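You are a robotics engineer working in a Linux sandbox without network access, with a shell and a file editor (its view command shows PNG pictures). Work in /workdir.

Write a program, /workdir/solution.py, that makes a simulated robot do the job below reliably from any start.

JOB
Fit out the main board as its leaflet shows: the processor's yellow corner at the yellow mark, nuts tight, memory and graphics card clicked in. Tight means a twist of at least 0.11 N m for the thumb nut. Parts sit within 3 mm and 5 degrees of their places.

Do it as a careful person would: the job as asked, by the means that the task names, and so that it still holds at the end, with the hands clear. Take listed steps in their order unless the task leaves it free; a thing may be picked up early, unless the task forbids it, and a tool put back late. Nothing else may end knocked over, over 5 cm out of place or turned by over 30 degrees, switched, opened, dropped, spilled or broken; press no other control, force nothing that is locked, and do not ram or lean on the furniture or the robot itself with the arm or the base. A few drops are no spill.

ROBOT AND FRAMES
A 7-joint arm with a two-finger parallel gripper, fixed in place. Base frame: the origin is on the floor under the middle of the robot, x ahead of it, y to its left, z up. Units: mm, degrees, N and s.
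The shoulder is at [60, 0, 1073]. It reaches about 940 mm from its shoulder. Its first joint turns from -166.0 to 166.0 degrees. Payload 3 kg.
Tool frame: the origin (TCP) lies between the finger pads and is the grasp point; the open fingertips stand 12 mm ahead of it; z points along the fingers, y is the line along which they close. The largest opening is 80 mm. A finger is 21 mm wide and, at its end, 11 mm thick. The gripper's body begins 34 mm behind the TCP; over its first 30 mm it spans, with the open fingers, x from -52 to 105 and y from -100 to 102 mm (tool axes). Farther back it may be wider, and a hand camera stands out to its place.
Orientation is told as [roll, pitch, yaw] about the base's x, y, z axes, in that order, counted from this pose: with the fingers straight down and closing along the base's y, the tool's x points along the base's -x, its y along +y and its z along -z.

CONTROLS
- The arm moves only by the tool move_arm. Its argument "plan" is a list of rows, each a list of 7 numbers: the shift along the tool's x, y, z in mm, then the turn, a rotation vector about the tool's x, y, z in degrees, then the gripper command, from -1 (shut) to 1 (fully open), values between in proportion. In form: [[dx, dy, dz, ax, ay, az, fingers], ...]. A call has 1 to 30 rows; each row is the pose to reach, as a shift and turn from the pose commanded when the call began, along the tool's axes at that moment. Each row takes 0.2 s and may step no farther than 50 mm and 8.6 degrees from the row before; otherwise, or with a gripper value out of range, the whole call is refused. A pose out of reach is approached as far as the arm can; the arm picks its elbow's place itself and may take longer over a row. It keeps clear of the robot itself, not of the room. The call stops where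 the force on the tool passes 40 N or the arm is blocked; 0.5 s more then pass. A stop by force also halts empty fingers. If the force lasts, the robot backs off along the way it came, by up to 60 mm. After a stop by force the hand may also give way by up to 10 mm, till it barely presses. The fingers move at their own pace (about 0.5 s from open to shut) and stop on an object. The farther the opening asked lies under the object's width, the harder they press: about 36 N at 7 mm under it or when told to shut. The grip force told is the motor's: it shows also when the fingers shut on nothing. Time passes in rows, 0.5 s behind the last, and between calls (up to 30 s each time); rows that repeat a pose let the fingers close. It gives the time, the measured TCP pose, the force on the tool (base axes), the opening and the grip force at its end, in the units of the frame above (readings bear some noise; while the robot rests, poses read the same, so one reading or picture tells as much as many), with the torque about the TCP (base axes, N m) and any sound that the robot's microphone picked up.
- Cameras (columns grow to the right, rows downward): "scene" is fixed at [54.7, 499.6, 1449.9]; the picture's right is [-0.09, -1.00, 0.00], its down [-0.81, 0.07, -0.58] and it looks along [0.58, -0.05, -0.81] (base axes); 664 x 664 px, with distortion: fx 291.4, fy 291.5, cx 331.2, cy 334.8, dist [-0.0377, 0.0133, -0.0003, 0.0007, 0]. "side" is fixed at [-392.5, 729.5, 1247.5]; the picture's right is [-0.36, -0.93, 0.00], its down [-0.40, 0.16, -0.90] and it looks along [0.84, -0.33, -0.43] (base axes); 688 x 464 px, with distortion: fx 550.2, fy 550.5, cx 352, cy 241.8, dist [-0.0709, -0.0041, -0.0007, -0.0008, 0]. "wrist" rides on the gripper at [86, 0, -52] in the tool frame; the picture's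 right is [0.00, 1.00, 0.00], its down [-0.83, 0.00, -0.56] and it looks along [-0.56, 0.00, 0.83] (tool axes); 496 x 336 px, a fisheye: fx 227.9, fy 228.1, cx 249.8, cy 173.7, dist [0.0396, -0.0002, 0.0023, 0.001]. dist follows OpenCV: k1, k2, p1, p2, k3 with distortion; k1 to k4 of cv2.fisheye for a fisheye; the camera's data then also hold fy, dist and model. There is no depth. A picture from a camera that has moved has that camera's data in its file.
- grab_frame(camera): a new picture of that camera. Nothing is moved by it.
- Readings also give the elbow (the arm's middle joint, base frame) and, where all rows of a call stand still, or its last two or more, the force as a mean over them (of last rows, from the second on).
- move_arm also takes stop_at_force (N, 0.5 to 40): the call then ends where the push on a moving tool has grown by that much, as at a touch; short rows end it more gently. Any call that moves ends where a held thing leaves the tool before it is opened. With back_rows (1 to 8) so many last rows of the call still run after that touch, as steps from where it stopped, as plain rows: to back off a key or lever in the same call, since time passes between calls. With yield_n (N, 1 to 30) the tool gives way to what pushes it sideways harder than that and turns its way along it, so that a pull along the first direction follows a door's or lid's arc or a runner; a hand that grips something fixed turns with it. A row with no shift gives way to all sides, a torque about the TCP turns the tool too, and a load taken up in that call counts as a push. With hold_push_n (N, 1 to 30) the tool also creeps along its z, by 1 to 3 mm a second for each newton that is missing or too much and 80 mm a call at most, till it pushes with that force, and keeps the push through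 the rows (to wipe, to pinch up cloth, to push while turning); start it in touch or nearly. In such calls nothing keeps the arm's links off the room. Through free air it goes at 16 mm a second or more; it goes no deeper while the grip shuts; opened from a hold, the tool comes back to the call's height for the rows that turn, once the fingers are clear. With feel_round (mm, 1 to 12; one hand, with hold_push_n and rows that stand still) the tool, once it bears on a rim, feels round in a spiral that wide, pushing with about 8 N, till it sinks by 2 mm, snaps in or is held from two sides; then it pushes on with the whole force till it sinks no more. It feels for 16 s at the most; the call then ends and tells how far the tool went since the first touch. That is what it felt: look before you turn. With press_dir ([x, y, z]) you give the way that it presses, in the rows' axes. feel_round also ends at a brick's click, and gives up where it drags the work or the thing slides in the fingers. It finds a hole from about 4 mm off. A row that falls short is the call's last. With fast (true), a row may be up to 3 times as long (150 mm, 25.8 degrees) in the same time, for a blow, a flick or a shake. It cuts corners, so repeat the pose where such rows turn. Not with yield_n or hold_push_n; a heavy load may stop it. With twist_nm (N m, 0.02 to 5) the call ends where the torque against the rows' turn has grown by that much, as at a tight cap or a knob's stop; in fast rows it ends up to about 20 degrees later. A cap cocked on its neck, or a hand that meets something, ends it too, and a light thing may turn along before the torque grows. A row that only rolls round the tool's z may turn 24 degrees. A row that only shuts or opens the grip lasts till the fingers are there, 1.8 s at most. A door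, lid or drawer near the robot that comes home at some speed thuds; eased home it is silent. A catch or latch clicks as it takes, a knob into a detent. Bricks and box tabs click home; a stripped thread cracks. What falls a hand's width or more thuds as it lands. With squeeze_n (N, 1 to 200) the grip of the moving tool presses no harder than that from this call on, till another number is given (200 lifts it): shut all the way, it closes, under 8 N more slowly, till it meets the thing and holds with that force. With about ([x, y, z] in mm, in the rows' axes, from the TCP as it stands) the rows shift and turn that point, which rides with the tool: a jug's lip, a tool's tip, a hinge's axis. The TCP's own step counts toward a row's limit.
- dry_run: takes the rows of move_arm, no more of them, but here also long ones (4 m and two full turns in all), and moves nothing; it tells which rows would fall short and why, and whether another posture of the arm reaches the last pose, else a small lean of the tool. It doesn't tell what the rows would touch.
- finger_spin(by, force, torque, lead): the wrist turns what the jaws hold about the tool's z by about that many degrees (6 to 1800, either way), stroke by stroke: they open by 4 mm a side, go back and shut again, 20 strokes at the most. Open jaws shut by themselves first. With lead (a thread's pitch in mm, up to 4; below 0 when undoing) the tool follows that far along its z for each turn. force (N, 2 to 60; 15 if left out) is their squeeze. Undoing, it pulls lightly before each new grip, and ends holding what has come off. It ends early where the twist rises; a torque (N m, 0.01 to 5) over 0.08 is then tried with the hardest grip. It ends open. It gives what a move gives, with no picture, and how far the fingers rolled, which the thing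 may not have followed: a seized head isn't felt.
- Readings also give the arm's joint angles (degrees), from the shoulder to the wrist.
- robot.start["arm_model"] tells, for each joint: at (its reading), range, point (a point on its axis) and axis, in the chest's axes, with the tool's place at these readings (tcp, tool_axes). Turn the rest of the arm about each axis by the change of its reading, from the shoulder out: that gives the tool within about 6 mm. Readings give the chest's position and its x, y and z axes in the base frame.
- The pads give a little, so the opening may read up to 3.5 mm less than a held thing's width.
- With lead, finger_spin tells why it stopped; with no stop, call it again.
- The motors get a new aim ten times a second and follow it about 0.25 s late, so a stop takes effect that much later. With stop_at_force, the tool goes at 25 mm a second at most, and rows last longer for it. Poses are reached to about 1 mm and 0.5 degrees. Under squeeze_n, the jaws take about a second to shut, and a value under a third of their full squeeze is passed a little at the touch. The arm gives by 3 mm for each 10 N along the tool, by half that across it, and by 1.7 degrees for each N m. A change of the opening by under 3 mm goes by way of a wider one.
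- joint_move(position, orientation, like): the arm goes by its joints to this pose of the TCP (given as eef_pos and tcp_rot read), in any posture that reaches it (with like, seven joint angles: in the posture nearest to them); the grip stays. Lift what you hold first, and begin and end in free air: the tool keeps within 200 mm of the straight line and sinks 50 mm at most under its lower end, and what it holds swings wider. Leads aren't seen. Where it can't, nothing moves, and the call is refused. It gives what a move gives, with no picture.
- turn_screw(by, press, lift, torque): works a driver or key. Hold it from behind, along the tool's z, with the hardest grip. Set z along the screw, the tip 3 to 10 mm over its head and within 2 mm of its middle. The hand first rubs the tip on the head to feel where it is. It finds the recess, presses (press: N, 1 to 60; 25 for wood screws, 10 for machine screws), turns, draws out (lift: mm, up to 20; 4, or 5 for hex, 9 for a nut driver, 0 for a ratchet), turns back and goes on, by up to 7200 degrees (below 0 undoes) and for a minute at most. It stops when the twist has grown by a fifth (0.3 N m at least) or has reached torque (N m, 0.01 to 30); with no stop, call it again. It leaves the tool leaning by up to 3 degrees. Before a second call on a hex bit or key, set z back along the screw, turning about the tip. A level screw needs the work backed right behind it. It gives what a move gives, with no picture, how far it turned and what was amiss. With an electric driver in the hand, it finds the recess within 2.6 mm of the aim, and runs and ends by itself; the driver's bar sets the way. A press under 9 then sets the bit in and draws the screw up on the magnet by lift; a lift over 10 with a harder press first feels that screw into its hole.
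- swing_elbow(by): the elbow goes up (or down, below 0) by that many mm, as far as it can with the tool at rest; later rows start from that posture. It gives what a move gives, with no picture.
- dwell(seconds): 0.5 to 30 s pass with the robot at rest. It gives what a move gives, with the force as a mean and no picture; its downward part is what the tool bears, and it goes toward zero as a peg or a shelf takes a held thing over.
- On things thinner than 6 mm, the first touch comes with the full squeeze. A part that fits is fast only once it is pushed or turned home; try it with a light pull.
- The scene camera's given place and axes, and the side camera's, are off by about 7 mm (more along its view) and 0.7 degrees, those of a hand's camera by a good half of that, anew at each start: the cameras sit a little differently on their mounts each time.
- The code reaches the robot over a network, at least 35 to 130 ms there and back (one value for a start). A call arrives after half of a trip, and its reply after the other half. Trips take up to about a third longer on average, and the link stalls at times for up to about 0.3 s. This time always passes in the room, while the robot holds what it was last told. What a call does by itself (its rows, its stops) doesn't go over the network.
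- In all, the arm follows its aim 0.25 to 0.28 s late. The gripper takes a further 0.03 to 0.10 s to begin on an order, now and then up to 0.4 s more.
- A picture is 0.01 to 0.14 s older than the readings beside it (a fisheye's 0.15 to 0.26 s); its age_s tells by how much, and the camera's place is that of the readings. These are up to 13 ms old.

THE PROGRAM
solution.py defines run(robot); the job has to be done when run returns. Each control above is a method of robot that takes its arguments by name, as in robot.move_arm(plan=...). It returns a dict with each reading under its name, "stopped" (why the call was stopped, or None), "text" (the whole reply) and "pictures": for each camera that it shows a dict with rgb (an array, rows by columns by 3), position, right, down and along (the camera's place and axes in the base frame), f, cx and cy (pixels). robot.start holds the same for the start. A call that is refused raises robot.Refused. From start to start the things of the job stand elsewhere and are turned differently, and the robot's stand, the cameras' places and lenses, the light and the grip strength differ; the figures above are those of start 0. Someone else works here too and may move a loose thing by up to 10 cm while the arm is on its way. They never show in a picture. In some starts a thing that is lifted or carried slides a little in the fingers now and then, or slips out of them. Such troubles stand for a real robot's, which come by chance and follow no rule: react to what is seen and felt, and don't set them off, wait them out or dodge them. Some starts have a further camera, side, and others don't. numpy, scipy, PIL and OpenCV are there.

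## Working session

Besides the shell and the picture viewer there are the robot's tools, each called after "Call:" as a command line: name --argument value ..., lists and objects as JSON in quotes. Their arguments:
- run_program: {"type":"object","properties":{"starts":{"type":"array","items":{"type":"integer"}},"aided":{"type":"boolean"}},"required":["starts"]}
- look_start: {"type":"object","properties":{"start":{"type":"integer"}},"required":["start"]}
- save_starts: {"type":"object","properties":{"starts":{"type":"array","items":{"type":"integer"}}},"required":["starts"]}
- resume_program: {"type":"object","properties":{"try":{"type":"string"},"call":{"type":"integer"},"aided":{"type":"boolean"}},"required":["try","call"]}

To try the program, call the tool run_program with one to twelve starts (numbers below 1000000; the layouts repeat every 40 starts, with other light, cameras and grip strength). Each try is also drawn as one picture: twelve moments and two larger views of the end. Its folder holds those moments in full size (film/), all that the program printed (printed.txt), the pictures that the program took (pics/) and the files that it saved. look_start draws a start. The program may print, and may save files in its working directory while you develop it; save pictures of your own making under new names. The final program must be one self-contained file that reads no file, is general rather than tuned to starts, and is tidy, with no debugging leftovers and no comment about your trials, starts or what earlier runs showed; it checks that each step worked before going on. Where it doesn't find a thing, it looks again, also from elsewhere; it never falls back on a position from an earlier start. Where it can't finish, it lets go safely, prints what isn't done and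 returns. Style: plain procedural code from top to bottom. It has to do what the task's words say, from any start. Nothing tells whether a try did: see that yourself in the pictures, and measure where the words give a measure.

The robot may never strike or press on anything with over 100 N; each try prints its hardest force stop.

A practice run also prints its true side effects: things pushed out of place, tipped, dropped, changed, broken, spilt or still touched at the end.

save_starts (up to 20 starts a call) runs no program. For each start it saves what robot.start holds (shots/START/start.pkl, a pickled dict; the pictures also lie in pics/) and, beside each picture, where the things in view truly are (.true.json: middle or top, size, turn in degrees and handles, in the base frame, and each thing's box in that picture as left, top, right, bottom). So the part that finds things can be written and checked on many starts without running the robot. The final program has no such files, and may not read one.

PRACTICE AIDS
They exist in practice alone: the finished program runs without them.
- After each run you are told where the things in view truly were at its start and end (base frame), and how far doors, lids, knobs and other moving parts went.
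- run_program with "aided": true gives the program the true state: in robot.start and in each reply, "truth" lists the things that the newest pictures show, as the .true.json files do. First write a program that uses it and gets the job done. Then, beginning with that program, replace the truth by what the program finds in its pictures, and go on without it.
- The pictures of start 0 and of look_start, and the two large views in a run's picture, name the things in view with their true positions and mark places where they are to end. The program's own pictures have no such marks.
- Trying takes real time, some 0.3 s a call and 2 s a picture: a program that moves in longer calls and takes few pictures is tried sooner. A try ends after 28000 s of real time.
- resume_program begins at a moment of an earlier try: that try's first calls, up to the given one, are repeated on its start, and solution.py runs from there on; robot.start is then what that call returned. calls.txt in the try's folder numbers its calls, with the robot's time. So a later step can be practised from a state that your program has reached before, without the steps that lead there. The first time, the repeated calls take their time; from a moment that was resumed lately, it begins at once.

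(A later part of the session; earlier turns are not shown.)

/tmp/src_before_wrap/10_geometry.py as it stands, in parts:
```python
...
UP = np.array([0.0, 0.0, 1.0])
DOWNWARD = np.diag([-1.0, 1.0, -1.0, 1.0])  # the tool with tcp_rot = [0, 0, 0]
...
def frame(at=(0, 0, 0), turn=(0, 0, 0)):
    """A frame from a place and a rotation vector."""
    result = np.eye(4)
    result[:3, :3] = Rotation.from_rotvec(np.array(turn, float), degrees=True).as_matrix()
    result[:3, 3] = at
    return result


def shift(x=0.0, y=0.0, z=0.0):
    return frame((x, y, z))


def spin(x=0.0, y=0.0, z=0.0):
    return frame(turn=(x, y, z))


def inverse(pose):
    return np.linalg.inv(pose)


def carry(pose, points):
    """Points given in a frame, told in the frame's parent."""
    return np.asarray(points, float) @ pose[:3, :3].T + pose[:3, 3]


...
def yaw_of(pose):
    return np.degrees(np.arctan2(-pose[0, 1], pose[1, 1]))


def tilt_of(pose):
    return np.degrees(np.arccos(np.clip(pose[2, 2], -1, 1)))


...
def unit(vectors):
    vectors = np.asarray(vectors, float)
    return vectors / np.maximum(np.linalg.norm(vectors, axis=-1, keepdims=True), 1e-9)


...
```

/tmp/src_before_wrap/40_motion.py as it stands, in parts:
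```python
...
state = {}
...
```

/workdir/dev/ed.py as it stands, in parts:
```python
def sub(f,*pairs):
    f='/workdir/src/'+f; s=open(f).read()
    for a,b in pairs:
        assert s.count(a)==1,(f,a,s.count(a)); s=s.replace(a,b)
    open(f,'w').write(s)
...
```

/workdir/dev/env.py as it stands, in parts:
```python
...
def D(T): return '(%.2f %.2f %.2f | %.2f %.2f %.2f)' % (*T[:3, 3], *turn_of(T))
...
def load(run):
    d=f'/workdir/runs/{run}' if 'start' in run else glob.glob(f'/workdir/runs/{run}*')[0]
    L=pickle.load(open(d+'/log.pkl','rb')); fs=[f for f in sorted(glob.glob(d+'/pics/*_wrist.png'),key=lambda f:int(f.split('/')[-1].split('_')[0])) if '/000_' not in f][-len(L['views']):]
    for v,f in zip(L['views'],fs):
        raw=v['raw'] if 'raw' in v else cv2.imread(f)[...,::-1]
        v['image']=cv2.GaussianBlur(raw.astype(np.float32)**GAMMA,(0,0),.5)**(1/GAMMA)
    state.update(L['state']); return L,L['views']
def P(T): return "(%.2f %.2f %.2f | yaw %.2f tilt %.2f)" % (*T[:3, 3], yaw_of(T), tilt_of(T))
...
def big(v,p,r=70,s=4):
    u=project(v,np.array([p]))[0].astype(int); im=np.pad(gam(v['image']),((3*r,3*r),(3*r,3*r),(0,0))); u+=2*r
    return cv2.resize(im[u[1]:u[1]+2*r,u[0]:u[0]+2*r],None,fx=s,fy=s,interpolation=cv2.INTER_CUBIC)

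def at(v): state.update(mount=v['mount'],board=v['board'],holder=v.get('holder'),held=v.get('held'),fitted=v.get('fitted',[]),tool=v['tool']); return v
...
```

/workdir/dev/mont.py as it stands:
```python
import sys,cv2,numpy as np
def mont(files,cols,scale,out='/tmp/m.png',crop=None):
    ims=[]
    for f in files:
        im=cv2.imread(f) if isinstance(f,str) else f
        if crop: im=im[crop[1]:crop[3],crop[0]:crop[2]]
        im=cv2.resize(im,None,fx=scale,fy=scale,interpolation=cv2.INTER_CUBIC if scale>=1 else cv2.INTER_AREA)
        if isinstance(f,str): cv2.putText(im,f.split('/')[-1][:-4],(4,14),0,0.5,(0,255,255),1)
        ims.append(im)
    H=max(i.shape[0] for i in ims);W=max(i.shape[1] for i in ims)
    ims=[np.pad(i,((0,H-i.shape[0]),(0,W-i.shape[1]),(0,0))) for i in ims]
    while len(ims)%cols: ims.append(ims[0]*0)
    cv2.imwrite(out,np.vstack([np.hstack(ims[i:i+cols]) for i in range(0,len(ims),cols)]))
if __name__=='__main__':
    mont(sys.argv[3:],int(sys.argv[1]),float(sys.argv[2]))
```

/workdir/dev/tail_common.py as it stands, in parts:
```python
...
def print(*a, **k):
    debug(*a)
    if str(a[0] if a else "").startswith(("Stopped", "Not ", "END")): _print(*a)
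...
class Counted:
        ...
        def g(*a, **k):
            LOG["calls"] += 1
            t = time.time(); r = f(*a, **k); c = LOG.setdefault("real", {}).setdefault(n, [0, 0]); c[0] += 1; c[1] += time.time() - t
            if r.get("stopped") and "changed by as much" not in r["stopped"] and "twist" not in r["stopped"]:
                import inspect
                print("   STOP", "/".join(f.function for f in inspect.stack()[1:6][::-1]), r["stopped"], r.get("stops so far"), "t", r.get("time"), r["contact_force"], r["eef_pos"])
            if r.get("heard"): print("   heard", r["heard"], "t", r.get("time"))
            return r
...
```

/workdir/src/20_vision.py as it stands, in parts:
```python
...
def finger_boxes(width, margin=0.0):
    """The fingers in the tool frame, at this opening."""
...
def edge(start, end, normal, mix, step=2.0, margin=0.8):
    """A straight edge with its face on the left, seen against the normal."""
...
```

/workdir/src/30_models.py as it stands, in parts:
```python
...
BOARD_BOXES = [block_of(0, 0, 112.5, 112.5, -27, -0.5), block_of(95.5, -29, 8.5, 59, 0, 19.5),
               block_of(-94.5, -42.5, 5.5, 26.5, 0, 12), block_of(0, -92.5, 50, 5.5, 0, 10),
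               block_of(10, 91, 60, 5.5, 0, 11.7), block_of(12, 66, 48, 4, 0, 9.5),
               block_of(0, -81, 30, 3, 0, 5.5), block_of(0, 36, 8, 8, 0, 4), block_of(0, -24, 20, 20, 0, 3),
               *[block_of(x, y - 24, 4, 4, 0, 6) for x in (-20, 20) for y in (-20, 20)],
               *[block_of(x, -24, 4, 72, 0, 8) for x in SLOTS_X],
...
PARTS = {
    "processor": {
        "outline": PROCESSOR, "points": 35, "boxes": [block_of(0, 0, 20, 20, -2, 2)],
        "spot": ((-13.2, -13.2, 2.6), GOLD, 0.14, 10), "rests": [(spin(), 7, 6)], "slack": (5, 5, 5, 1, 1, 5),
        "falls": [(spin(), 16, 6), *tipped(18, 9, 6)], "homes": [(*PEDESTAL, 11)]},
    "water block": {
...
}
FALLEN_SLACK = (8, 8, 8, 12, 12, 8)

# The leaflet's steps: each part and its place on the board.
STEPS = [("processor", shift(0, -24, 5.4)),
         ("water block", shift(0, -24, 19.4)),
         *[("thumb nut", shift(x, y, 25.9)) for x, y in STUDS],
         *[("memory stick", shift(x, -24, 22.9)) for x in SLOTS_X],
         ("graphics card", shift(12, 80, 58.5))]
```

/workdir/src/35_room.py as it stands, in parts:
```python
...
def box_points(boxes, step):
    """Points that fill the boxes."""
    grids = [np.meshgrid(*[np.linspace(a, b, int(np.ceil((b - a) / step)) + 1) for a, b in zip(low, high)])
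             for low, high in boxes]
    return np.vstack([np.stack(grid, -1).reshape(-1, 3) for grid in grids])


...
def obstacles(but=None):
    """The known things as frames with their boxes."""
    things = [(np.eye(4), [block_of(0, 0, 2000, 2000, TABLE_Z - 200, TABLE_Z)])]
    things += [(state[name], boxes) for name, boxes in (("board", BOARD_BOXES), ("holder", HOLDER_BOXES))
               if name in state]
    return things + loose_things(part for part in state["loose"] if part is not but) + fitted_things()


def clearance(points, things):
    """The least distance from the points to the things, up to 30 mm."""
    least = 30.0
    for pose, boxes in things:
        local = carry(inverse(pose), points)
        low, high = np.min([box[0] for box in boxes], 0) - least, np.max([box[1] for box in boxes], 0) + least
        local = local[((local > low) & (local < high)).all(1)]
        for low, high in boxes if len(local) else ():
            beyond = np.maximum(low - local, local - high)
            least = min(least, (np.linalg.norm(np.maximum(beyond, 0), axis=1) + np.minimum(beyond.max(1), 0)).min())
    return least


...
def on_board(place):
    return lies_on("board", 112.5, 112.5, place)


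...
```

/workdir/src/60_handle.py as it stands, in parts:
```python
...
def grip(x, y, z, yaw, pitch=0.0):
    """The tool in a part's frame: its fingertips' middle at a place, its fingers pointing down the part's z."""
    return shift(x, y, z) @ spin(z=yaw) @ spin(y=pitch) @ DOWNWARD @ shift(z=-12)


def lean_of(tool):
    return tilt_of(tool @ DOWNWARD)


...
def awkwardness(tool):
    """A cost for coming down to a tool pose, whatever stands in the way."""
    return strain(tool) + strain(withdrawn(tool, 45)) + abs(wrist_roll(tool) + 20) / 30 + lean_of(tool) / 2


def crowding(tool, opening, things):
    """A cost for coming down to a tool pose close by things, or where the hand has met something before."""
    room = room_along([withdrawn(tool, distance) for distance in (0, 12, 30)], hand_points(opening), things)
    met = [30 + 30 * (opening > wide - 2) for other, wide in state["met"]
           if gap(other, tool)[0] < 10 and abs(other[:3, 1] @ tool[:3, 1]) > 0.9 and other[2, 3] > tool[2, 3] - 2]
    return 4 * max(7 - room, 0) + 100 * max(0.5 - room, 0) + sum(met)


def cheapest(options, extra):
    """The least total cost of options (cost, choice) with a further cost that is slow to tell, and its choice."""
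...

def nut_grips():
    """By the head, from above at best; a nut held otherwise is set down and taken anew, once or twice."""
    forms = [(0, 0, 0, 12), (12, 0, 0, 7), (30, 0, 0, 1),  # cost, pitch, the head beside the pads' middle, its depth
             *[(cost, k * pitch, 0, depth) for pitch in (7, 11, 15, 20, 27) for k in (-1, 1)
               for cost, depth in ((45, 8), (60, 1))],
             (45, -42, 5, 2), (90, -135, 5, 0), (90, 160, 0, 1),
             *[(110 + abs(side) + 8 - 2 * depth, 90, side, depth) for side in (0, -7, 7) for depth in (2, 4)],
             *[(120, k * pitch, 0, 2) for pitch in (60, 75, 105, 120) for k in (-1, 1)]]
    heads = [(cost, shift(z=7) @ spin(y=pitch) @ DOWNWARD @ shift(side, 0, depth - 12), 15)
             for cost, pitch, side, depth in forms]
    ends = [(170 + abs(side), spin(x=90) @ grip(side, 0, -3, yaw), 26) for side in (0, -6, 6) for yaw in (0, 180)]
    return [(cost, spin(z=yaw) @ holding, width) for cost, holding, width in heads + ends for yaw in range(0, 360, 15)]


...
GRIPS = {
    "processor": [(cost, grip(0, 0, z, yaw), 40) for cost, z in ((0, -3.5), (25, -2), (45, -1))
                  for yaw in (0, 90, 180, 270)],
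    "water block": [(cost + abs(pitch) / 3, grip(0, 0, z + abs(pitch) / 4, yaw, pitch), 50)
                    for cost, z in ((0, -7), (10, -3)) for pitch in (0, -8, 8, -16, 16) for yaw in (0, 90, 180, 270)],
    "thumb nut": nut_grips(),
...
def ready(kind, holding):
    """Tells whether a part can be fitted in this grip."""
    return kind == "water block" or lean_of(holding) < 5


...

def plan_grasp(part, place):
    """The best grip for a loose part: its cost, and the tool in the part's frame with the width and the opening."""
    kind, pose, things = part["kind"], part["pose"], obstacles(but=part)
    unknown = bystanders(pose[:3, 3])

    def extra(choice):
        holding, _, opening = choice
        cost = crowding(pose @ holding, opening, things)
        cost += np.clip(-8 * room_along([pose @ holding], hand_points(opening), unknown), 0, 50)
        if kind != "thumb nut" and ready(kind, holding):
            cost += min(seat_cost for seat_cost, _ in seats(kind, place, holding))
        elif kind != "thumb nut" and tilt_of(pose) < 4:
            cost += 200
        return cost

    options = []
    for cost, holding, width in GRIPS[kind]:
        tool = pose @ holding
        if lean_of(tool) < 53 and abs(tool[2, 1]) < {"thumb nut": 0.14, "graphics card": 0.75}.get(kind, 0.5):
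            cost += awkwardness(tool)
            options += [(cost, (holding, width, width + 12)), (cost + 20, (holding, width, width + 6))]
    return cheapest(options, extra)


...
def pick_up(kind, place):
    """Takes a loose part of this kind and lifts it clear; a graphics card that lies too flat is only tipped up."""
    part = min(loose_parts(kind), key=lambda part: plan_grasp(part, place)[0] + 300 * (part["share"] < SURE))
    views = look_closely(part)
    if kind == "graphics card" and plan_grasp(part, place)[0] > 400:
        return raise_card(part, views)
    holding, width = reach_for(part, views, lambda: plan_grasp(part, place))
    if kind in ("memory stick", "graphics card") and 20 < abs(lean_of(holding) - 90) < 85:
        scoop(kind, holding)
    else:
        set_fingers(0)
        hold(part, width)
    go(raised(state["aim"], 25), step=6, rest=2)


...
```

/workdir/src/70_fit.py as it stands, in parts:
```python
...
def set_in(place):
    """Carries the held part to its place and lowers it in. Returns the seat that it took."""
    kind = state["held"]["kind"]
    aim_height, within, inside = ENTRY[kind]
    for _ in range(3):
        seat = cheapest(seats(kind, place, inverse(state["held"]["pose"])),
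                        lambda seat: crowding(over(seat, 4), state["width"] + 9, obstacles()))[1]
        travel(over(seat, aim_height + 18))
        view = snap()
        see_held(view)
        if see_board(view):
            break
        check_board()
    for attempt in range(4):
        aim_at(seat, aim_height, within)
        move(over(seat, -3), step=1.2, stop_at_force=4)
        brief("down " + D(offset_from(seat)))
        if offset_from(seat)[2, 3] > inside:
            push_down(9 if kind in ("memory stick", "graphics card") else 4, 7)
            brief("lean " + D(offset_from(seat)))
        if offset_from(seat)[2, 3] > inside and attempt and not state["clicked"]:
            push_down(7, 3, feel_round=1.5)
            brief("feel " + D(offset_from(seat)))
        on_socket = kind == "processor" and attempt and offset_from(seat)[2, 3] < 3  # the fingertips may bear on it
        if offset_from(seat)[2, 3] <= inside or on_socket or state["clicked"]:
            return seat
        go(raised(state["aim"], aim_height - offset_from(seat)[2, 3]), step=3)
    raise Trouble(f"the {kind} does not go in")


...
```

```bash
cd /workdir; cat > /tmp/a.py <<'E'
exec(open('/workdir/dev/env.py').read())
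ims=[]
for run,ns,p in (('034_start212',(19,20,21),(580,385,777)),('034_start224',(12,13,14),(517,291,770)),('034_start213',(78,79,77),(333,740,749)),('034_start223',(55,56,117),(637,352,775))):
    L,V=load(run)
    for n in ns:
        at(V[n]); ims.append(big(V[n],p,r=100 if '213' in run else 70,s=2.1 if '213' in run else 3))
    print(run, D(inverse(state['board'])@shift(*p)), D(inverse(state['holder'])@shift(*p)))
mont(ims,3,1,'/tmp/m.png')
E
python3 /tmp/a.py
```

```text
034_start212 (-63.39 -59.08 10.15 | 0.00 0.00 52.12) (208.70 -71.13 28.00 | 0.00 0.00 45.16)
034_start224 (-43.79 -32.27 1.80 | 0.00 0.00 46.15) (280.26 -32.41 21.01 | 0.00 0.00 44.91)
034_start213 (80.04 -488.54 -18.36 | 0.00 0.00 147.70) (-134.75 -10.59 0.01 | 0.00 0.00 48.73)
034_start223 (-35.23 -31.44 8.60 | 0.00 0.00 -43.01) (320.72 -28.41 26.00 | 0.00 0.00 42.07)
```

View /tmp/m.png

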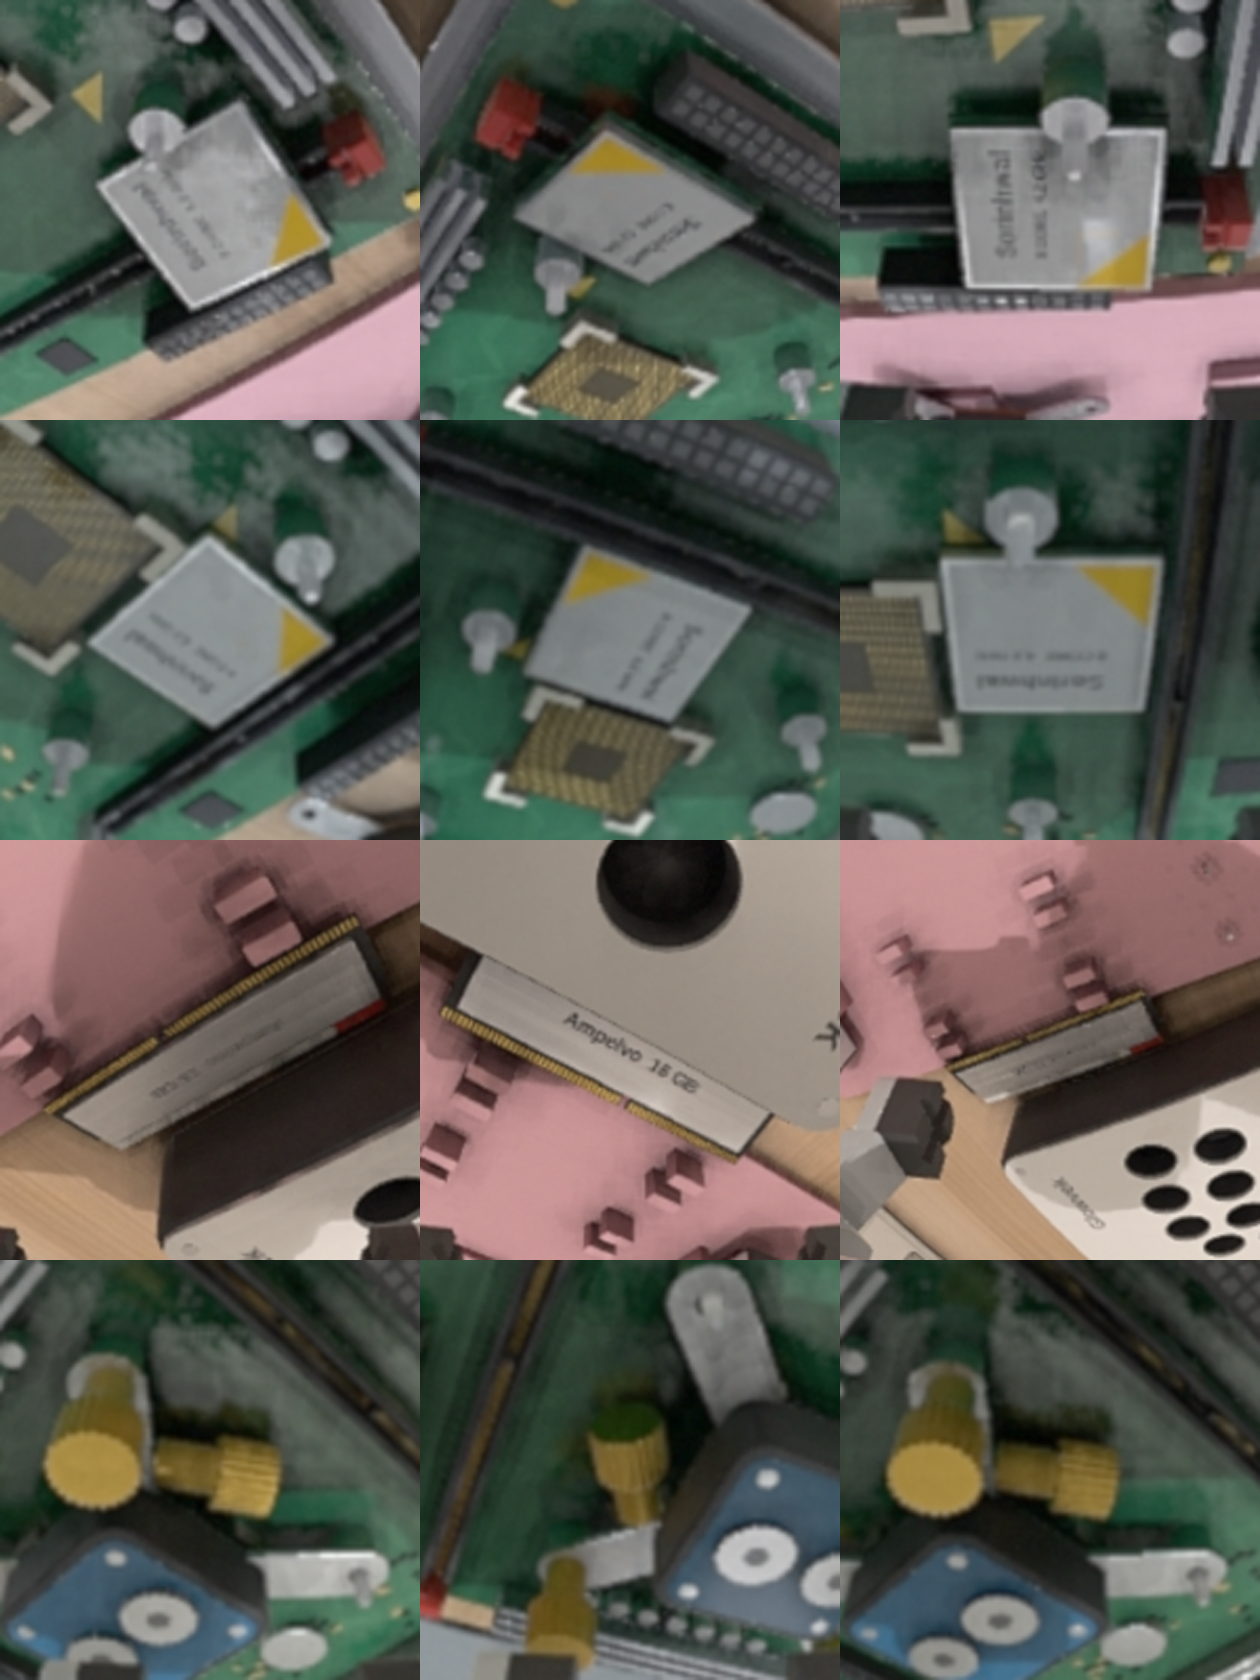

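```bash
cd /workdir; cp -r src dev/src_034; cat dev/ed.py; cat > /tmp/e.py <<'E'
exec(open('/workdir/dev/ed.py').read())
sub('35_room.py',('''def clearance(points, things):
    """The least distance from the points to the things, up to 30 mm."""
    least = 30.0
    for pose, boxes in things:
        local = carry(inverse(pose), points)
        low, high = np.min([box[0] for box in boxes], 0) - least, np.max([box[1] for box in boxes], 0) + least
        local = local[((local > low) & (local < high)).all(1)]
        for low, high in boxes if len(local) else ():
            beyond = np.maximum(low - local, local - high)
            least = min(least, (np.linalg.norm(np.maximum(beyond, 0), axis=1) + np.minimum(beyond.max(1), 0)).min())
    return least
''','''def distances(points, things, most=20.0):
    """The distance from each point to the things, up to a most; below 0 inside them."""
    flat = points.reshape(-1, 3)
    least = np.full(len(flat), most)
    for pose, boxes in things:
        local, (lows, highs) = carry(inverse(pose), flat), np.array(boxes, float).transpose(1, 0, 2)
        near = np.flatnonzero(((local > lows.min(0) - most) & (local < highs.max(0) + most)).all(1))
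        if len(near):
            local = local[near].T
            close = ((lows < local.max(1) + most) & (highs > local.min(1) - most)).all(1)
            for low, high in zip(lows[close, :, None], highs[close, :, None]):
                beyond = np.maximum(low - local, local - high)
                apart = np.linalg.norm(np.maximum(beyond, 0), axis=0) + np.minimum(beyond.max(0), 0)
                least[near] = np.minimum(least[near], apart)
    return least.reshape(points.shape[:-1])


def clearance(points, things):
    return distances(points, things).min()
'''))
E
python3 /tmp/e.py; cat > /tmp/a.py <<'E'
exec(open('/workdir/dev/env.py').read())
for run,n,kind,pose in (('034_start224',14,'processor',None),('034_start212',21,'processor',None),('034_start223',56,'thumb nut',None),('034_start213',79,'memory stick',None)):
    L,V=load(run); at(V[n]); state['met']=[]
    print([ (p['kind'],P(p['pose']),round(p['share'],2)) for p in state['loose'] if p['kind']==kind])
    for part in [p for p in state['loose'] if p['kind']==kind]:
        t=time.time(); c=plan_grasp(part,[pl for k,pl in STEPS if k==kind][0]); print(run,c[0],time.time()-t)
E
python3 /tmp/a.py
```

```text
def sub(f,*pairs):
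    f='/workdir/src/'+f; s=open(f).read()
    for a,b in pairs:
        assert s.count(a)==1,(f,a,s.count(a)); s=s.replace(a,b)
    open(f,'w').write(s)
def between(f,a,b,new):
    f='/workdir/src/'+f; s=open(f).read(); i=s.index(a); j=s.index(b,i) if b else len(s); open(f,'w').write(s[:i]+new+s[j:])
[('processor', '(517.17 291.58 770.27 | yaw -47.24 tilt 0.58)', 0.79)]
034_start224 263.81376520306026 0.21178460121154785
[('processor', '(579.83 384.83 776.27 | yaw -53.25 tilt 16.94)', 0.71)]
034_start212 382.0028310127339 0.17290472984313965
[('thumb nut', '(636.97 351.92 775.37 | yaw 70.69 tilt 90.04)', 0.64)]
034_start223 646.8946760201835 0.8584110736846924
[('memory stick', '(333.31 739.46 748.93 | yaw -45.95 tilt 104.58)', 0.56)]
034_start213 559.5100121910973 0.33973240852355957
```

```bash
cd /workdir; cat > /tmp/e.py <<'E'
exec(open('/workdir/dev/ed.py').read())
sub('60_handle.py',('''def crowding(tool, opening, things):''','''def tightness(room):
    return 4 * np.maximum(7 - room, 0) + 100 * np.maximum(0.5 - room, 0)


def crowding(tool, opening, things):'''),
('''    return 4 * max(7 - room, 0) + 100 * max(0.5 - room, 0) + sum(met)''','''    return tightness(room) + sum(met)'''),
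('''def plan_grasp(part, place):
    """The best grip for a loose part: its cost, and the tool in the part's frame with the width and the opening."""
    kind, pose, things = part["kind"], part["pose"], obstacles(but=part)
''','''def grasps(kind, pose):
    """The grips that the arm can take on a part at this pose: each a cost, with the grip, its width and the opening."""
    for cost, holding, width in GRIPS[kind]:
        tool = pose @ holding
        if lean_of(tool) < 53 and abs(tool[2, 1]) < {"thumb nut": 0.14, "graphics card": 0.75}.get(kind, 0.5):
            cost += awkwardness(tool)
            yield from [(cost + risk, (holding, width, width + play)) for risk, play in ((0, 12), (20, 6), (70, 3))]


def plan_grasp(part, place, way=(0, 0, 0)):
    """The best grasp for a loose part, as it lies or after a slide, and its cost."""
    kind, pose, things = part["kind"], shift(*way) @ part["pose"], obstacles(but=part)
'''),
('''    options = []
    for cost, holding, width in GRIPS[kind]:
        tool = pose @ holding
        if lean_of(tool) < 53 and abs(tool[2, 1]) < {"thumb nut": 0.14, "graphics card": 0.75}.get(kind, 0.5):
            cost += awkwardness(tool)
            options += [(cost, (holding, width, width + 12)), (cost + 20, (holding, width, width + 6))]
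    return cheapest(options, extra)
''','''    return cheapest(grasps(kind, pose), extra)
'''))
E
python3 /tmp/e.py
cat > src/62_slide.py <<'E'


# ---------------------------------------------------------------- sliding a wedged part free

def open_ways(part):
    """The level slides that the things round a part leave open to it, but none toward the table's edge."""
    pose, things = part["pose"], obstacles(but=part)
    points = carry(pose, box_points([(low + 0.7, high - 0.7) for low, high in PARTS[part["kind"]]["boxes"]], 3.5))
    ground = state["board" if on_board(pose[:3, 3]) else "holder"]
    headings = np.array([carry(spin(z=yaw_of(ground) + turn), (1, 0, 0)) for turn in range(0, 360, 15)])
    ways = headings[:, None] * np.array([*range(3, 20), *range(20, 61, 4)])[:, None]
    room = distances(points + ways[:, :, None], things, 1.0).min(2)
    ways = ways[np.minimum.accumulate(room, 1) > min(clearance(points, things), 0) - 0.3]
    depths = carry(inverse(state["holder"]) @ state["drawn"], np.vstack([ways, (0, 0, 0)]) + pose[:3, 3])[:, 1]
    return ways[on_board(pose[:3, 3]) | (depths[:-1] > min(depths[-1], -130))]


def plan_slide(part, place):
    """The slide that best frees a part for a grasp, and the cost of both."""
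    ways, things, middle = open_ways(part), obstacles(but=part), part["pose"][:3, 3]
    efforts = 70 + 1.5 * np.linalg.norm(ways, axis=1)
    for start, heading in state["slides"]:
        efforts += 70 * (np.linalg.norm(start - middle) < 2.5) * (unit(ways) @ heading > 0.9)
    hopes = np.full(len(ways), np.inf)
    for cost, (holding, _, opening) in grasps(part["kind"], part["pose"]):
        tips = box_points([(high - (21, 12, 0), high) for _, high in finger_boxes(opening)[:2]], 6)
        room = distances(carry(part["pose"] @ holding, tips) + ways[:, None], things, 7.0).min(1)
        hopes = np.minimum(hopes, cost + tightness(room))
    best = np.argsort(efforts + hopes)[:15]
    return cheapest(zip(efforts[best], ways[best]), lambda way: plan_grasp(part, place, way)[0])
E
cat > dev/mc.py <<'E'
exec(open('/workdir/dev/env.py').read())
from scipy.optimize import linprog
L,V=load('034_start224'); at(V[14]); state.update(met=[],slides=[],loose=[],drawn=np.eye(4))
def height(p,boxes):
    h=np.zeros(len(p))
    for lo,hi in boxes: h=np.where((p[:,0]>lo[0])&(p[:,0]<hi[0])&(p[:,1]>lo[1])&(p[:,1]<hi[1]),np.maximum(h,hi[2]),h)
    return h
def settle_plate(x,y,yaw,hx,hy,hz,boxes):
    uv=np.array([(u,v,0) for u in np.arange(-hx,hx+.1,1.0) for v in np.arange(-hy,hy+.1,1.0)])
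    T=shift(x,y)@spin(z=yaw); h=height(carry(T,uv),boxes)
    r=linprog([1,0,0],A_ub=-np.c_[np.ones(len(uv)),uv[:,:2]],b_ub=-h,bounds=[(None,None)]*3); z,a,b=r.x
    n=unit([-a,-b,1]); ax=np.cross(UP,n); R=frame(turn=unit(ax)*np.degrees(np.arcsin(np.linalg.norm(ax))))
    return T@shift(z=z)@R@shift(z=hz),h.max()
def samples(n,seed=0):
    rng=np.random.default_rng(seed); out=[]
    while len(out)<n:
        T,top=settle_plate(*rng.uniform(-85,85,2),rng.uniform(0,360),20,20,2.6,BOARD_BOXES)
        if top<22 and tilt_of(T)<25 and clearance(carry(T,box_points(PARTS['processor']['boxes'],2)),[(np.eye(4),BOARD_BOXES)])>-.5: out.append(T)
    return out
if __name__=='__main__':
  for T in [inverse(state['board'])@shift(517.17,291.58,770.27)@spin(z=-46.7)]+samples(int(sys.argv[1])):
    part={'kind':'processor','pose':state['board']@T}; t=time.time(); c=plan_grasp(part,STEPS[0][1])
    s=plan_slide(part,STEPS[0][1]) if c[0]>150 else (0,None)
    print(P(T),'direct %.0f'%c[0],'slide %.0f'%s[0],None if s[1] is None else state['board'][:3,:3].T@s[1],'%.1fs'%(time.time()-t),flush=True)
E
python3 dev/mc.py 60
```

```text
(-44.09 -31.75 2.07 | yaw -0.55 tilt 0.00) direct 246 slide 295 [1.04 3.86 0.  ] 3.5s
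(23.28 -38.76 8.43 | yaw 14.89 tilt 8.28) direct 28 slide 0 None 0.0s
(-83.07 53.79 11.05 | yaw -31.41 tilt 23.43) direct 27 slide 0 None 0.0s
(18.36 38.44 7.90 | yaw -164.47 tilt 13.76) direct 41 slide 0 None 0.0s
(74.53 54.47 13.59 | yaw 3.04 tilt 21.73) direct 62 slide 0 None 0.1s
(60.78 -79.09 14.98 | yaw -97.32 tilt 4.40) direct 31 slide 0 None 0.0s
(-55.00 61.74 15.07 | yaw -165.09 tilt 3.04) direct 28 slide 0 None 0.0s
(-34.54 -13.23 6.42 | yaw 10.20 tilt 10.95) direct 295 slide 220 [  4.66 -17.39   0.  ] 3.0s
(-62.90 28.65 13.22 | yaw -128.45 tilt 23.43) direct 46 slide 0 None 0.0s
(19.61 -20.02 7.46 | yaw -1.00 tilt 5.36) direct 53 slide 0 None 0.1s
(81.03 31.57 20.41 | yaw -126.88 tilt 15.95) direct 23 slide 0 None 0.0s
(32.38 -19.18 6.09 | yaw 48.63 tilt 10.01) direct 171 slide 237 [-2.12 -2.12  0.  ] 3.0s
(-2.41 65.97 12.48 | yaw -23.84 tilt 5.35) direct 54 slide 0 None 0.1s
(15.76 -27.56 8.58 | yaw 141.14 tilt 6.08) direct 57 slide 0 None 0.1s
(65.39 -46.37 13.56 | yaw -137.72 tilt 21.50) direct 86 slide 0 None 0.1s
(-44.91 63.54 10.09 | yaw 21.78 tilt 16.97) direct 86 slide 0 None 0.1s
(-15.78 -51.02 9.56 | yaw 32.57 tilt 11.18) direct 88 slide 0 None 0.1s
(13.38 -34.08 7.98 | yaw -118.08 tilt 6.84) direct 158 slide 109 [ 6.06 -3.5   0.  ] 2.0s
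(-51.83 74.50 10.76 | yaw 131.44 tilt 22.68) direct 35 slide 0 None 0.0s
(-67.06 21.64 13.38 | yaw -26.39 tilt 6.86) direct 89 slide 0 None 0.1s
(-10.14 77.04 13.46 | yaw 179.96 tilt 5.24) direct 26 slide 0 None 0.0s
(-12.72 20.07 5.43 | yaw -1.77 tilt 8.13) direct 212 slide 115 [ 0. 10.  0.] 2.4s
(-0.44 5.51 7.51 | yaw -77.38 tilt 11.71) direct 80 slide 0 None 0.1s
(-14.63 39.36 8.38 | yaw -103.99 tilt 11.51) direct 31 slide 0 None 0.0s
(73.32 79.05 11.88 | yaw 3.80 tilt 18.42) direct 98 slide 0 None 0.1s
(61.82 81.56 13.93 | yaw -15.47 tilt 5.40) direct 31 slide 0 None 0.0s
(-60.30 79.64 9.98 | yaw -39.62 tilt 20.68) direct 67 slide 0 None 0.1s
(51.32 71.76 13.02 | yaw 95.78 tilt 5.35) direct 56 slide 0 None 0.1s
(6.41 -9.74 7.79 | yaw -24.76 tilt 4.68) direct 77 slide 0 None 0.1s
(-79.04 38.91 12.99 | yaw -139.82 tilt 24.23) direct 66 slide 0 None 0.1s
(-81.27 37.16 11.64 | yaw 5.76 tilt 24.90) direct 35 slide 0 None 0.0s
(-74.20 59.00 11.34 | yaw 24.01 tilt 24.15) direct 36 slide 0 None 0.0s
(-26.58 -12.36 9.65 | yaw -12.22 tilt 11.59) direct 50 slide 0 None 0.1s
(10.28 -40.98 7.89 | yaw 87.00 tilt 6.58) direct 77 slide 0 None 0.1s
(65.03 -46.60 13.56 | yaw 42.77 tilt 21.50) direct 86 slide 0 None 0.1s
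(-14.81 53.60 10.53 | yaw -133.96 tilt 10.68) direct 67 slide 0 None 0.1s
(15.97 58.57 11.31 | yaw 53.23 tilt 14.23) direct 58 slide 0 None 0.1s
(-15.89 69.45 12.81 | yaw 15.57 tilt 5.35) direct 53 slide 0 None 0.0s
(54.32 -14.38 8.36 | yaw -60.72 tilt 12.10) direct 326 slide 147 [ -0. -12.   0.] 2.3s
(-82.88 -22.93 13.60 | yaw 28.00 tilt 9.40) direct 56 slide 0 None 0.1s
(-74.47 -20.26 12.19 | yaw 155.03 tilt 9.40) direct 28 slide 0 None 0.0s
(-1.90 80.76 13.86 | yaw -80.79 tilt 5.35) direct 23 slide 0 None 0.0s
(64.09 1.08 17.63 | yaw 122.95 tilt 23.48) direct 66 slide 0 None 0.1s
(64.62 53.52 14.86 | yaw -119.23 tilt 9.42) direct 32 slide 0 None 0.0s
(78.44 71.94 10.00 | yaw -89.67 tilt 14.89) direct 62 slide 0 None 0.1s
(60.45 -43.07 12.58 | yaw 49.12 tilt 19.70) direct 85 slide 0 None 0.1s
(-17.76 69.50 12.81 | yaw -157.81 tilt 5.35) direct 57 slide 0 None 0.0s
(12.80 -52.08 9.65 | yaw -170.63 tilt 11.59) direct 176 slide 127 [ 0. 14.  0.] 1.5s
(3.99 -69.24 8.15 | yaw -6.70 tilt 14.31) direct 281 slide 162 [ 1.81 -6.76  0.  ] 2.9s
(12.14 -82.97 11.21 | yaw -82.39 tilt 21.23) direct 133 slide 0 None 0.2s
(13.24 17.52 7.74 | yaw -13.53 tilt 3.27) direct 29 slide 0 None 0.0s
(-72.29 -0.00 11.83 | yaw -92.15 tilt 9.34) direct 31 slide 0 None 0.0s
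(-54.31 -19.03 8.30 | yaw 22.16 tilt 12.43) direct 81 slide 0 None 0.1s
(62.57 -4.70 12.93 | yaw -29.76 tilt 20.95) direct 66 slide 0 None 0.1s
(45.21 70.36 12.89 | yaw 45.99 tilt 5.39) direct 55 slide 0 None 0.0s
(-72.22 -72.71 14.36 | yaw -47.32 tilt 9.55) direct 53 slide 0 None 0.0s
(22.43 -0.92 10.33 | yaw 58.60 tilt 10.90) direct 27 slide 0 None 0.0s
(30.00 -30.88 7.31 | yaw -104.41 tilt 10.42) direct 74 slide 0 None 0.1s
(-6.63 1.76 7.84 | yaw -76.16 tilt 11.16) direct 134 slide 0 None 0.1s
(-69.23 13.39 10.60 | yaw 71.00 tilt 0.00) direct 273 slide 92 [ -3.11 -11.59   0.  ] 0.8s
(-54.88 78.39 11.05 | yaw -71.67 tilt 23.43) direct 26 slide 0 None 0.0s
```

```bash
cd /workdir; cat > /tmp/e.py <<'E'
exec(open('/workdir/dev/ed.py').read())
sub('60_handle.py',('''def nut_grips():''','''def processor_grips():
    """By the middles of two sides at best; if it is held otherwise, it is set down and taken anew."""
    forms = [(0, 0, 0), (50, -9, 0), (50, 9, 0),  # cost, the pads beside the middle, pitch
             *[(70, side, pitch) for side in (-7, 0, 7) for pitch in (-22, 22)]]
    return [(cost + shallow, spin(z=yaw) @ grip(side, 0, z + abs(pitch) / 6, 0, pitch), 40)
            for cost, side, pitch in forms for shallow, z in ((0, -3.5), (25, -2), (45, -1))
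            for yaw in (0, 90, 180, 270)]


def nut_grips():'''),
('''[(cost, grip(0, 0, z, yaw), 40) for cost, z in ((0, -3.5), (25, -2), (45, -1))
                  for yaw in (0, 90, 180, 270)],''','''processor_grips(),'''),
('''    return kind == "water block" or lean_of(holding) < 5
''','''    centred = kind != "processor" or np.linalg.norm(holding[:2, 3]) < 4
    return kind == "water block" or (lean_of(holding) < 5 and centred)
'''),
('''        elif kind != "thumb nut" and tilt_of(pose) < 4:''','''        elif kind in PLATES and tilt_of(pose) < 4:'''),
('''    if kind in ("memory stick", "graphics card") and 20 <''','''    if kind in PLATES and 20 <'''))
sub('30_models.py',('''FALLEN_SLACK = (8, 8, 8, 12, 12, 8)
''','''FALLEN_SLACK = (8, 8, 8, 12, 12, 8)
PLATES = ("memory stick", "graphics card")  # they stand on edge, and click in
'''))
s=open('/workdir/src/70_fit.py').read().replace('kind in ("memory stick", "graphics card")','kind in PLATES'); open('/workdir/src/70_fit.py','w').write(s)
E
python3 /tmp/e.py; python3 dev/mc.py 60 | grep -v "slide 0 None"; cat > /tmp/a.py <<'E'
exec(open('/workdir/dev/env.py').read())
for run,n,kind,pose in (('034_start224',14,'processor',None),('034_start212',21,'processor',None),('034_start223',56,'thumb nut',None),('034_start213',79,'memory stick',None)):
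    L,V=load(run); at(V[n]); state.update(met=[],slides=[])
    for part in [p for p in state['loose'] if p['kind']==kind]:
        place=[pl for k,pl in STEPS if k==kind][0]
        t=time.time(); c=plan_grasp(part,place); print(run,c[0],D(c[1][0]),c[1][1:],time.time()-t)
        c=plan_slide(part,place); g=plan_grasp(part,place,c[1]); print('  slide',c[0],state['holder' if '213' in run else 'board'][:3,:3].T@c[1],D(g[1][0]),g[1][1:],time.time()-t)
E
python3 /tmp/a.py
```

```text
(-44.09 -31.75 2.07 | yaw -0.55 tilt 0.00) direct 218 slide 212 [-0.78  2.9   0.  ] 28.2s
(-34.54 -13.23 6.42 | yaw 10.20 tilt 10.95) direct 162 slide 177 [ -0. -15.   0.] 9.1s
(54.32 -14.38 8.36 | yaw -60.72 tilt 12.10) direct 152 slide 147 [ -0. -12.   0.] 6.6s
034_start224 189.4356192769045 (-9.00 0.00 10.00 | 180.00 -0.00 0.00) (40, 52) 1.9918079376220703
  slide 237.12564766712677 [-0.78  2.9   0.  ] (-9.00 0.00 10.00 | 180.00 -0.00 0.00) (40, 52) 38.22257900238037
034_start212 369.171566307925 (0.00 0.00 10.00 | 127.28 -127.28 -0.00) (40, 43) 2.1686460971832275
  slide 165.94192358078396 [ 8.28 30.91  0.  ] (0.00 0.00 8.50 | 180.00 -0.00 0.00) (40, 52) 12.959777355194092
034_start223 646.8946760201835 (6.00 9.00 0.00 | 90.00 -0.00 -0.00) (26, 38) 1.2465765476226807
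  slide 395.6596897871842 [  0. -13.   0.] (-6.00 9.00 0.00 | 90.00 -0.00 -0.00) (26, 38) 19.76444911956787
034_start213 559.5100121910973 (11.24 -22.49 0.00 | 63.18 -78.03 -78.03) (41, 47) 0.4961814880371094
  slide 385.0403070731669 [-27.05  -7.25   0.  ] (7.51 0.00 -8.66 | 49.78 -49.78 -79.66) (np.float64(30.93121346279772), np.float64(36.93121346279772)) 7.9798150062561035
```

```bash
cd /workdir; cat > /tmp/e.py <<'E'
exec(open('/workdir/dev/ed.py').read())
sub('60_handle.py',('''             *[(110 + abs(side) + 8 - 2 * depth, 90, side, depth) for side in (0, -7, 7) for depth in (2, 4)],''',
'''             *[(cost + abs(side), 90, side, depth) for side in (0, -7, 7)
               for cost, depth in ((110, 4), (114, 2), (150, 0.5))],'''),
('''    ends = [(170 + abs(side), spin(x=90) @ grip(side, 0, -3, yaw), 26) for side in (0, -6, 6) for yaw in (0, 180)]
    return [(cost, spin(z=yaw) @ holding, width) for cost, holding, width in heads + ends for yaw in range(0, 360, 15)]
''','''    necks = [(140, shift(z=-12) @ spin(y=90) @ DOWNWARD @ shift(z=-10), 10)]
    ends = [(cost + abs(side), spin(x=90) @ grip(side, 0, z, 0), 26)
            for side in (0, -6, 6) for cost, z in ((170, -3), (185, 1.5))]
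    grips = [(cost, holding, width) for cost, holding, width in heads + necks + ends]
    grips += [(cost, holding @ spin(z=180), width) for cost, holding, width in necks + ends]
    return [(cost, spin(z=yaw) @ holding, width) for cost, holding, width in grips for yaw in range(0, 360, 15)]
'''))
E
python3 /tmp/e.py; sed -n '/^def nut_grips/,/^def slanted/p' src/60_handle.py; python3 /tmp/a.py
```

```text
def nut_grips():
    """By the head, from above at best; a nut held otherwise is set down and taken anew, once or twice."""
    forms = [(0, 0, 0, 12), (12, 0, 0, 7), (30, 0, 0, 1),  # cost, pitch, the head beside the pads' middle, its depth
             *[(cost, k * pitch, 0, depth) for pitch in (7, 11, 15, 20, 27) for k in (-1, 1)
               for cost, depth in ((45, 8), (60, 1))],
             (45, -42, 5, 2), (90, -135, 5, 0), (90, 160, 0, 1),
             *[(cost + abs(side), 90, side, depth) for side in (0, -7, 7)
               for cost, depth in ((110, 4), (114, 2), (150, 0.5))],
             *[(120, k * pitch, 0, 2) for pitch in (60, 75, 105, 120) for k in (-1, 1)]]
    heads = [(cost, shift(z=7) @ spin(y=pitch) @ DOWNWARD @ shift(side, 0, depth - 12), 15)
             for cost, pitch, side, depth in forms]
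    necks = [(140, shift(z=-12) @ spin(y=90) @ DOWNWARD @ shift(z=-10), 10)]
    ends = [(cost + abs(side), spin(x=90) @ grip(side, 0, z, 0), 26)
            for side in (0, -6, 6) for cost, z in ((170, -3), (185, 1.5))]
    grips = [(cost, holding, width) for cost, holding, width in heads + necks + ends]
    grips += [(cost, holding @ spin(z=180), width) for cost, holding, width in necks + ends]
    return [(cost, spin(z=yaw) @ holding, width) for cost, holding, width in grips for yaw in range(0, 360, 15)]


def slanted_grips(thickness, top, slant, depth):
034_start224 189.4356192769045 (-9.00 0.00 10.00 | 180.00 -0.00 0.00) (40, 52) 2.7235445976257324
  slide 237.12564766712677 [-0.78  2.9   0.  ] (-9.00 0.00 10.00 | 180.00 -0.00 0.00) (40, 52) 46.132675647735596
034_start212 369.171566307925 (0.00 0.00 10.00 | 127.28 -127.28 -0.00) (40, 43) 2.9159271717071533
  slide 165.94192358078396 [ 8.28 30.91  0.  ] (0.00 0.00 8.50 | 180.00 -0.00 0.00) (40, 52) 15.22118878364563
034_start223 646.8946760201835 (6.00 9.00 0.00 | 90.00 -0.00 -0.00) (26, 38) 2.9633407592773438
  slide 294.71174825987055 [-0. 24.  0.] (0.00 11.50 14.00 | 69.28 -69.28 69.28) (15, 27) 27.540719270706177
034_start213 559.5100121910973 (11.24 -22.49 0.00 | 63.18 -78.03 -78.03) (41, 47) 0.713184118270874
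  slide 385.0403070731669 [-27.05  -7.25   0.  ] (7.51 0.00 -8.66 | 49.78 -49.78 -79.66) (np.float64(30.93121346279772), np.float64(36.93121346279772)) 9.472271919250488
```

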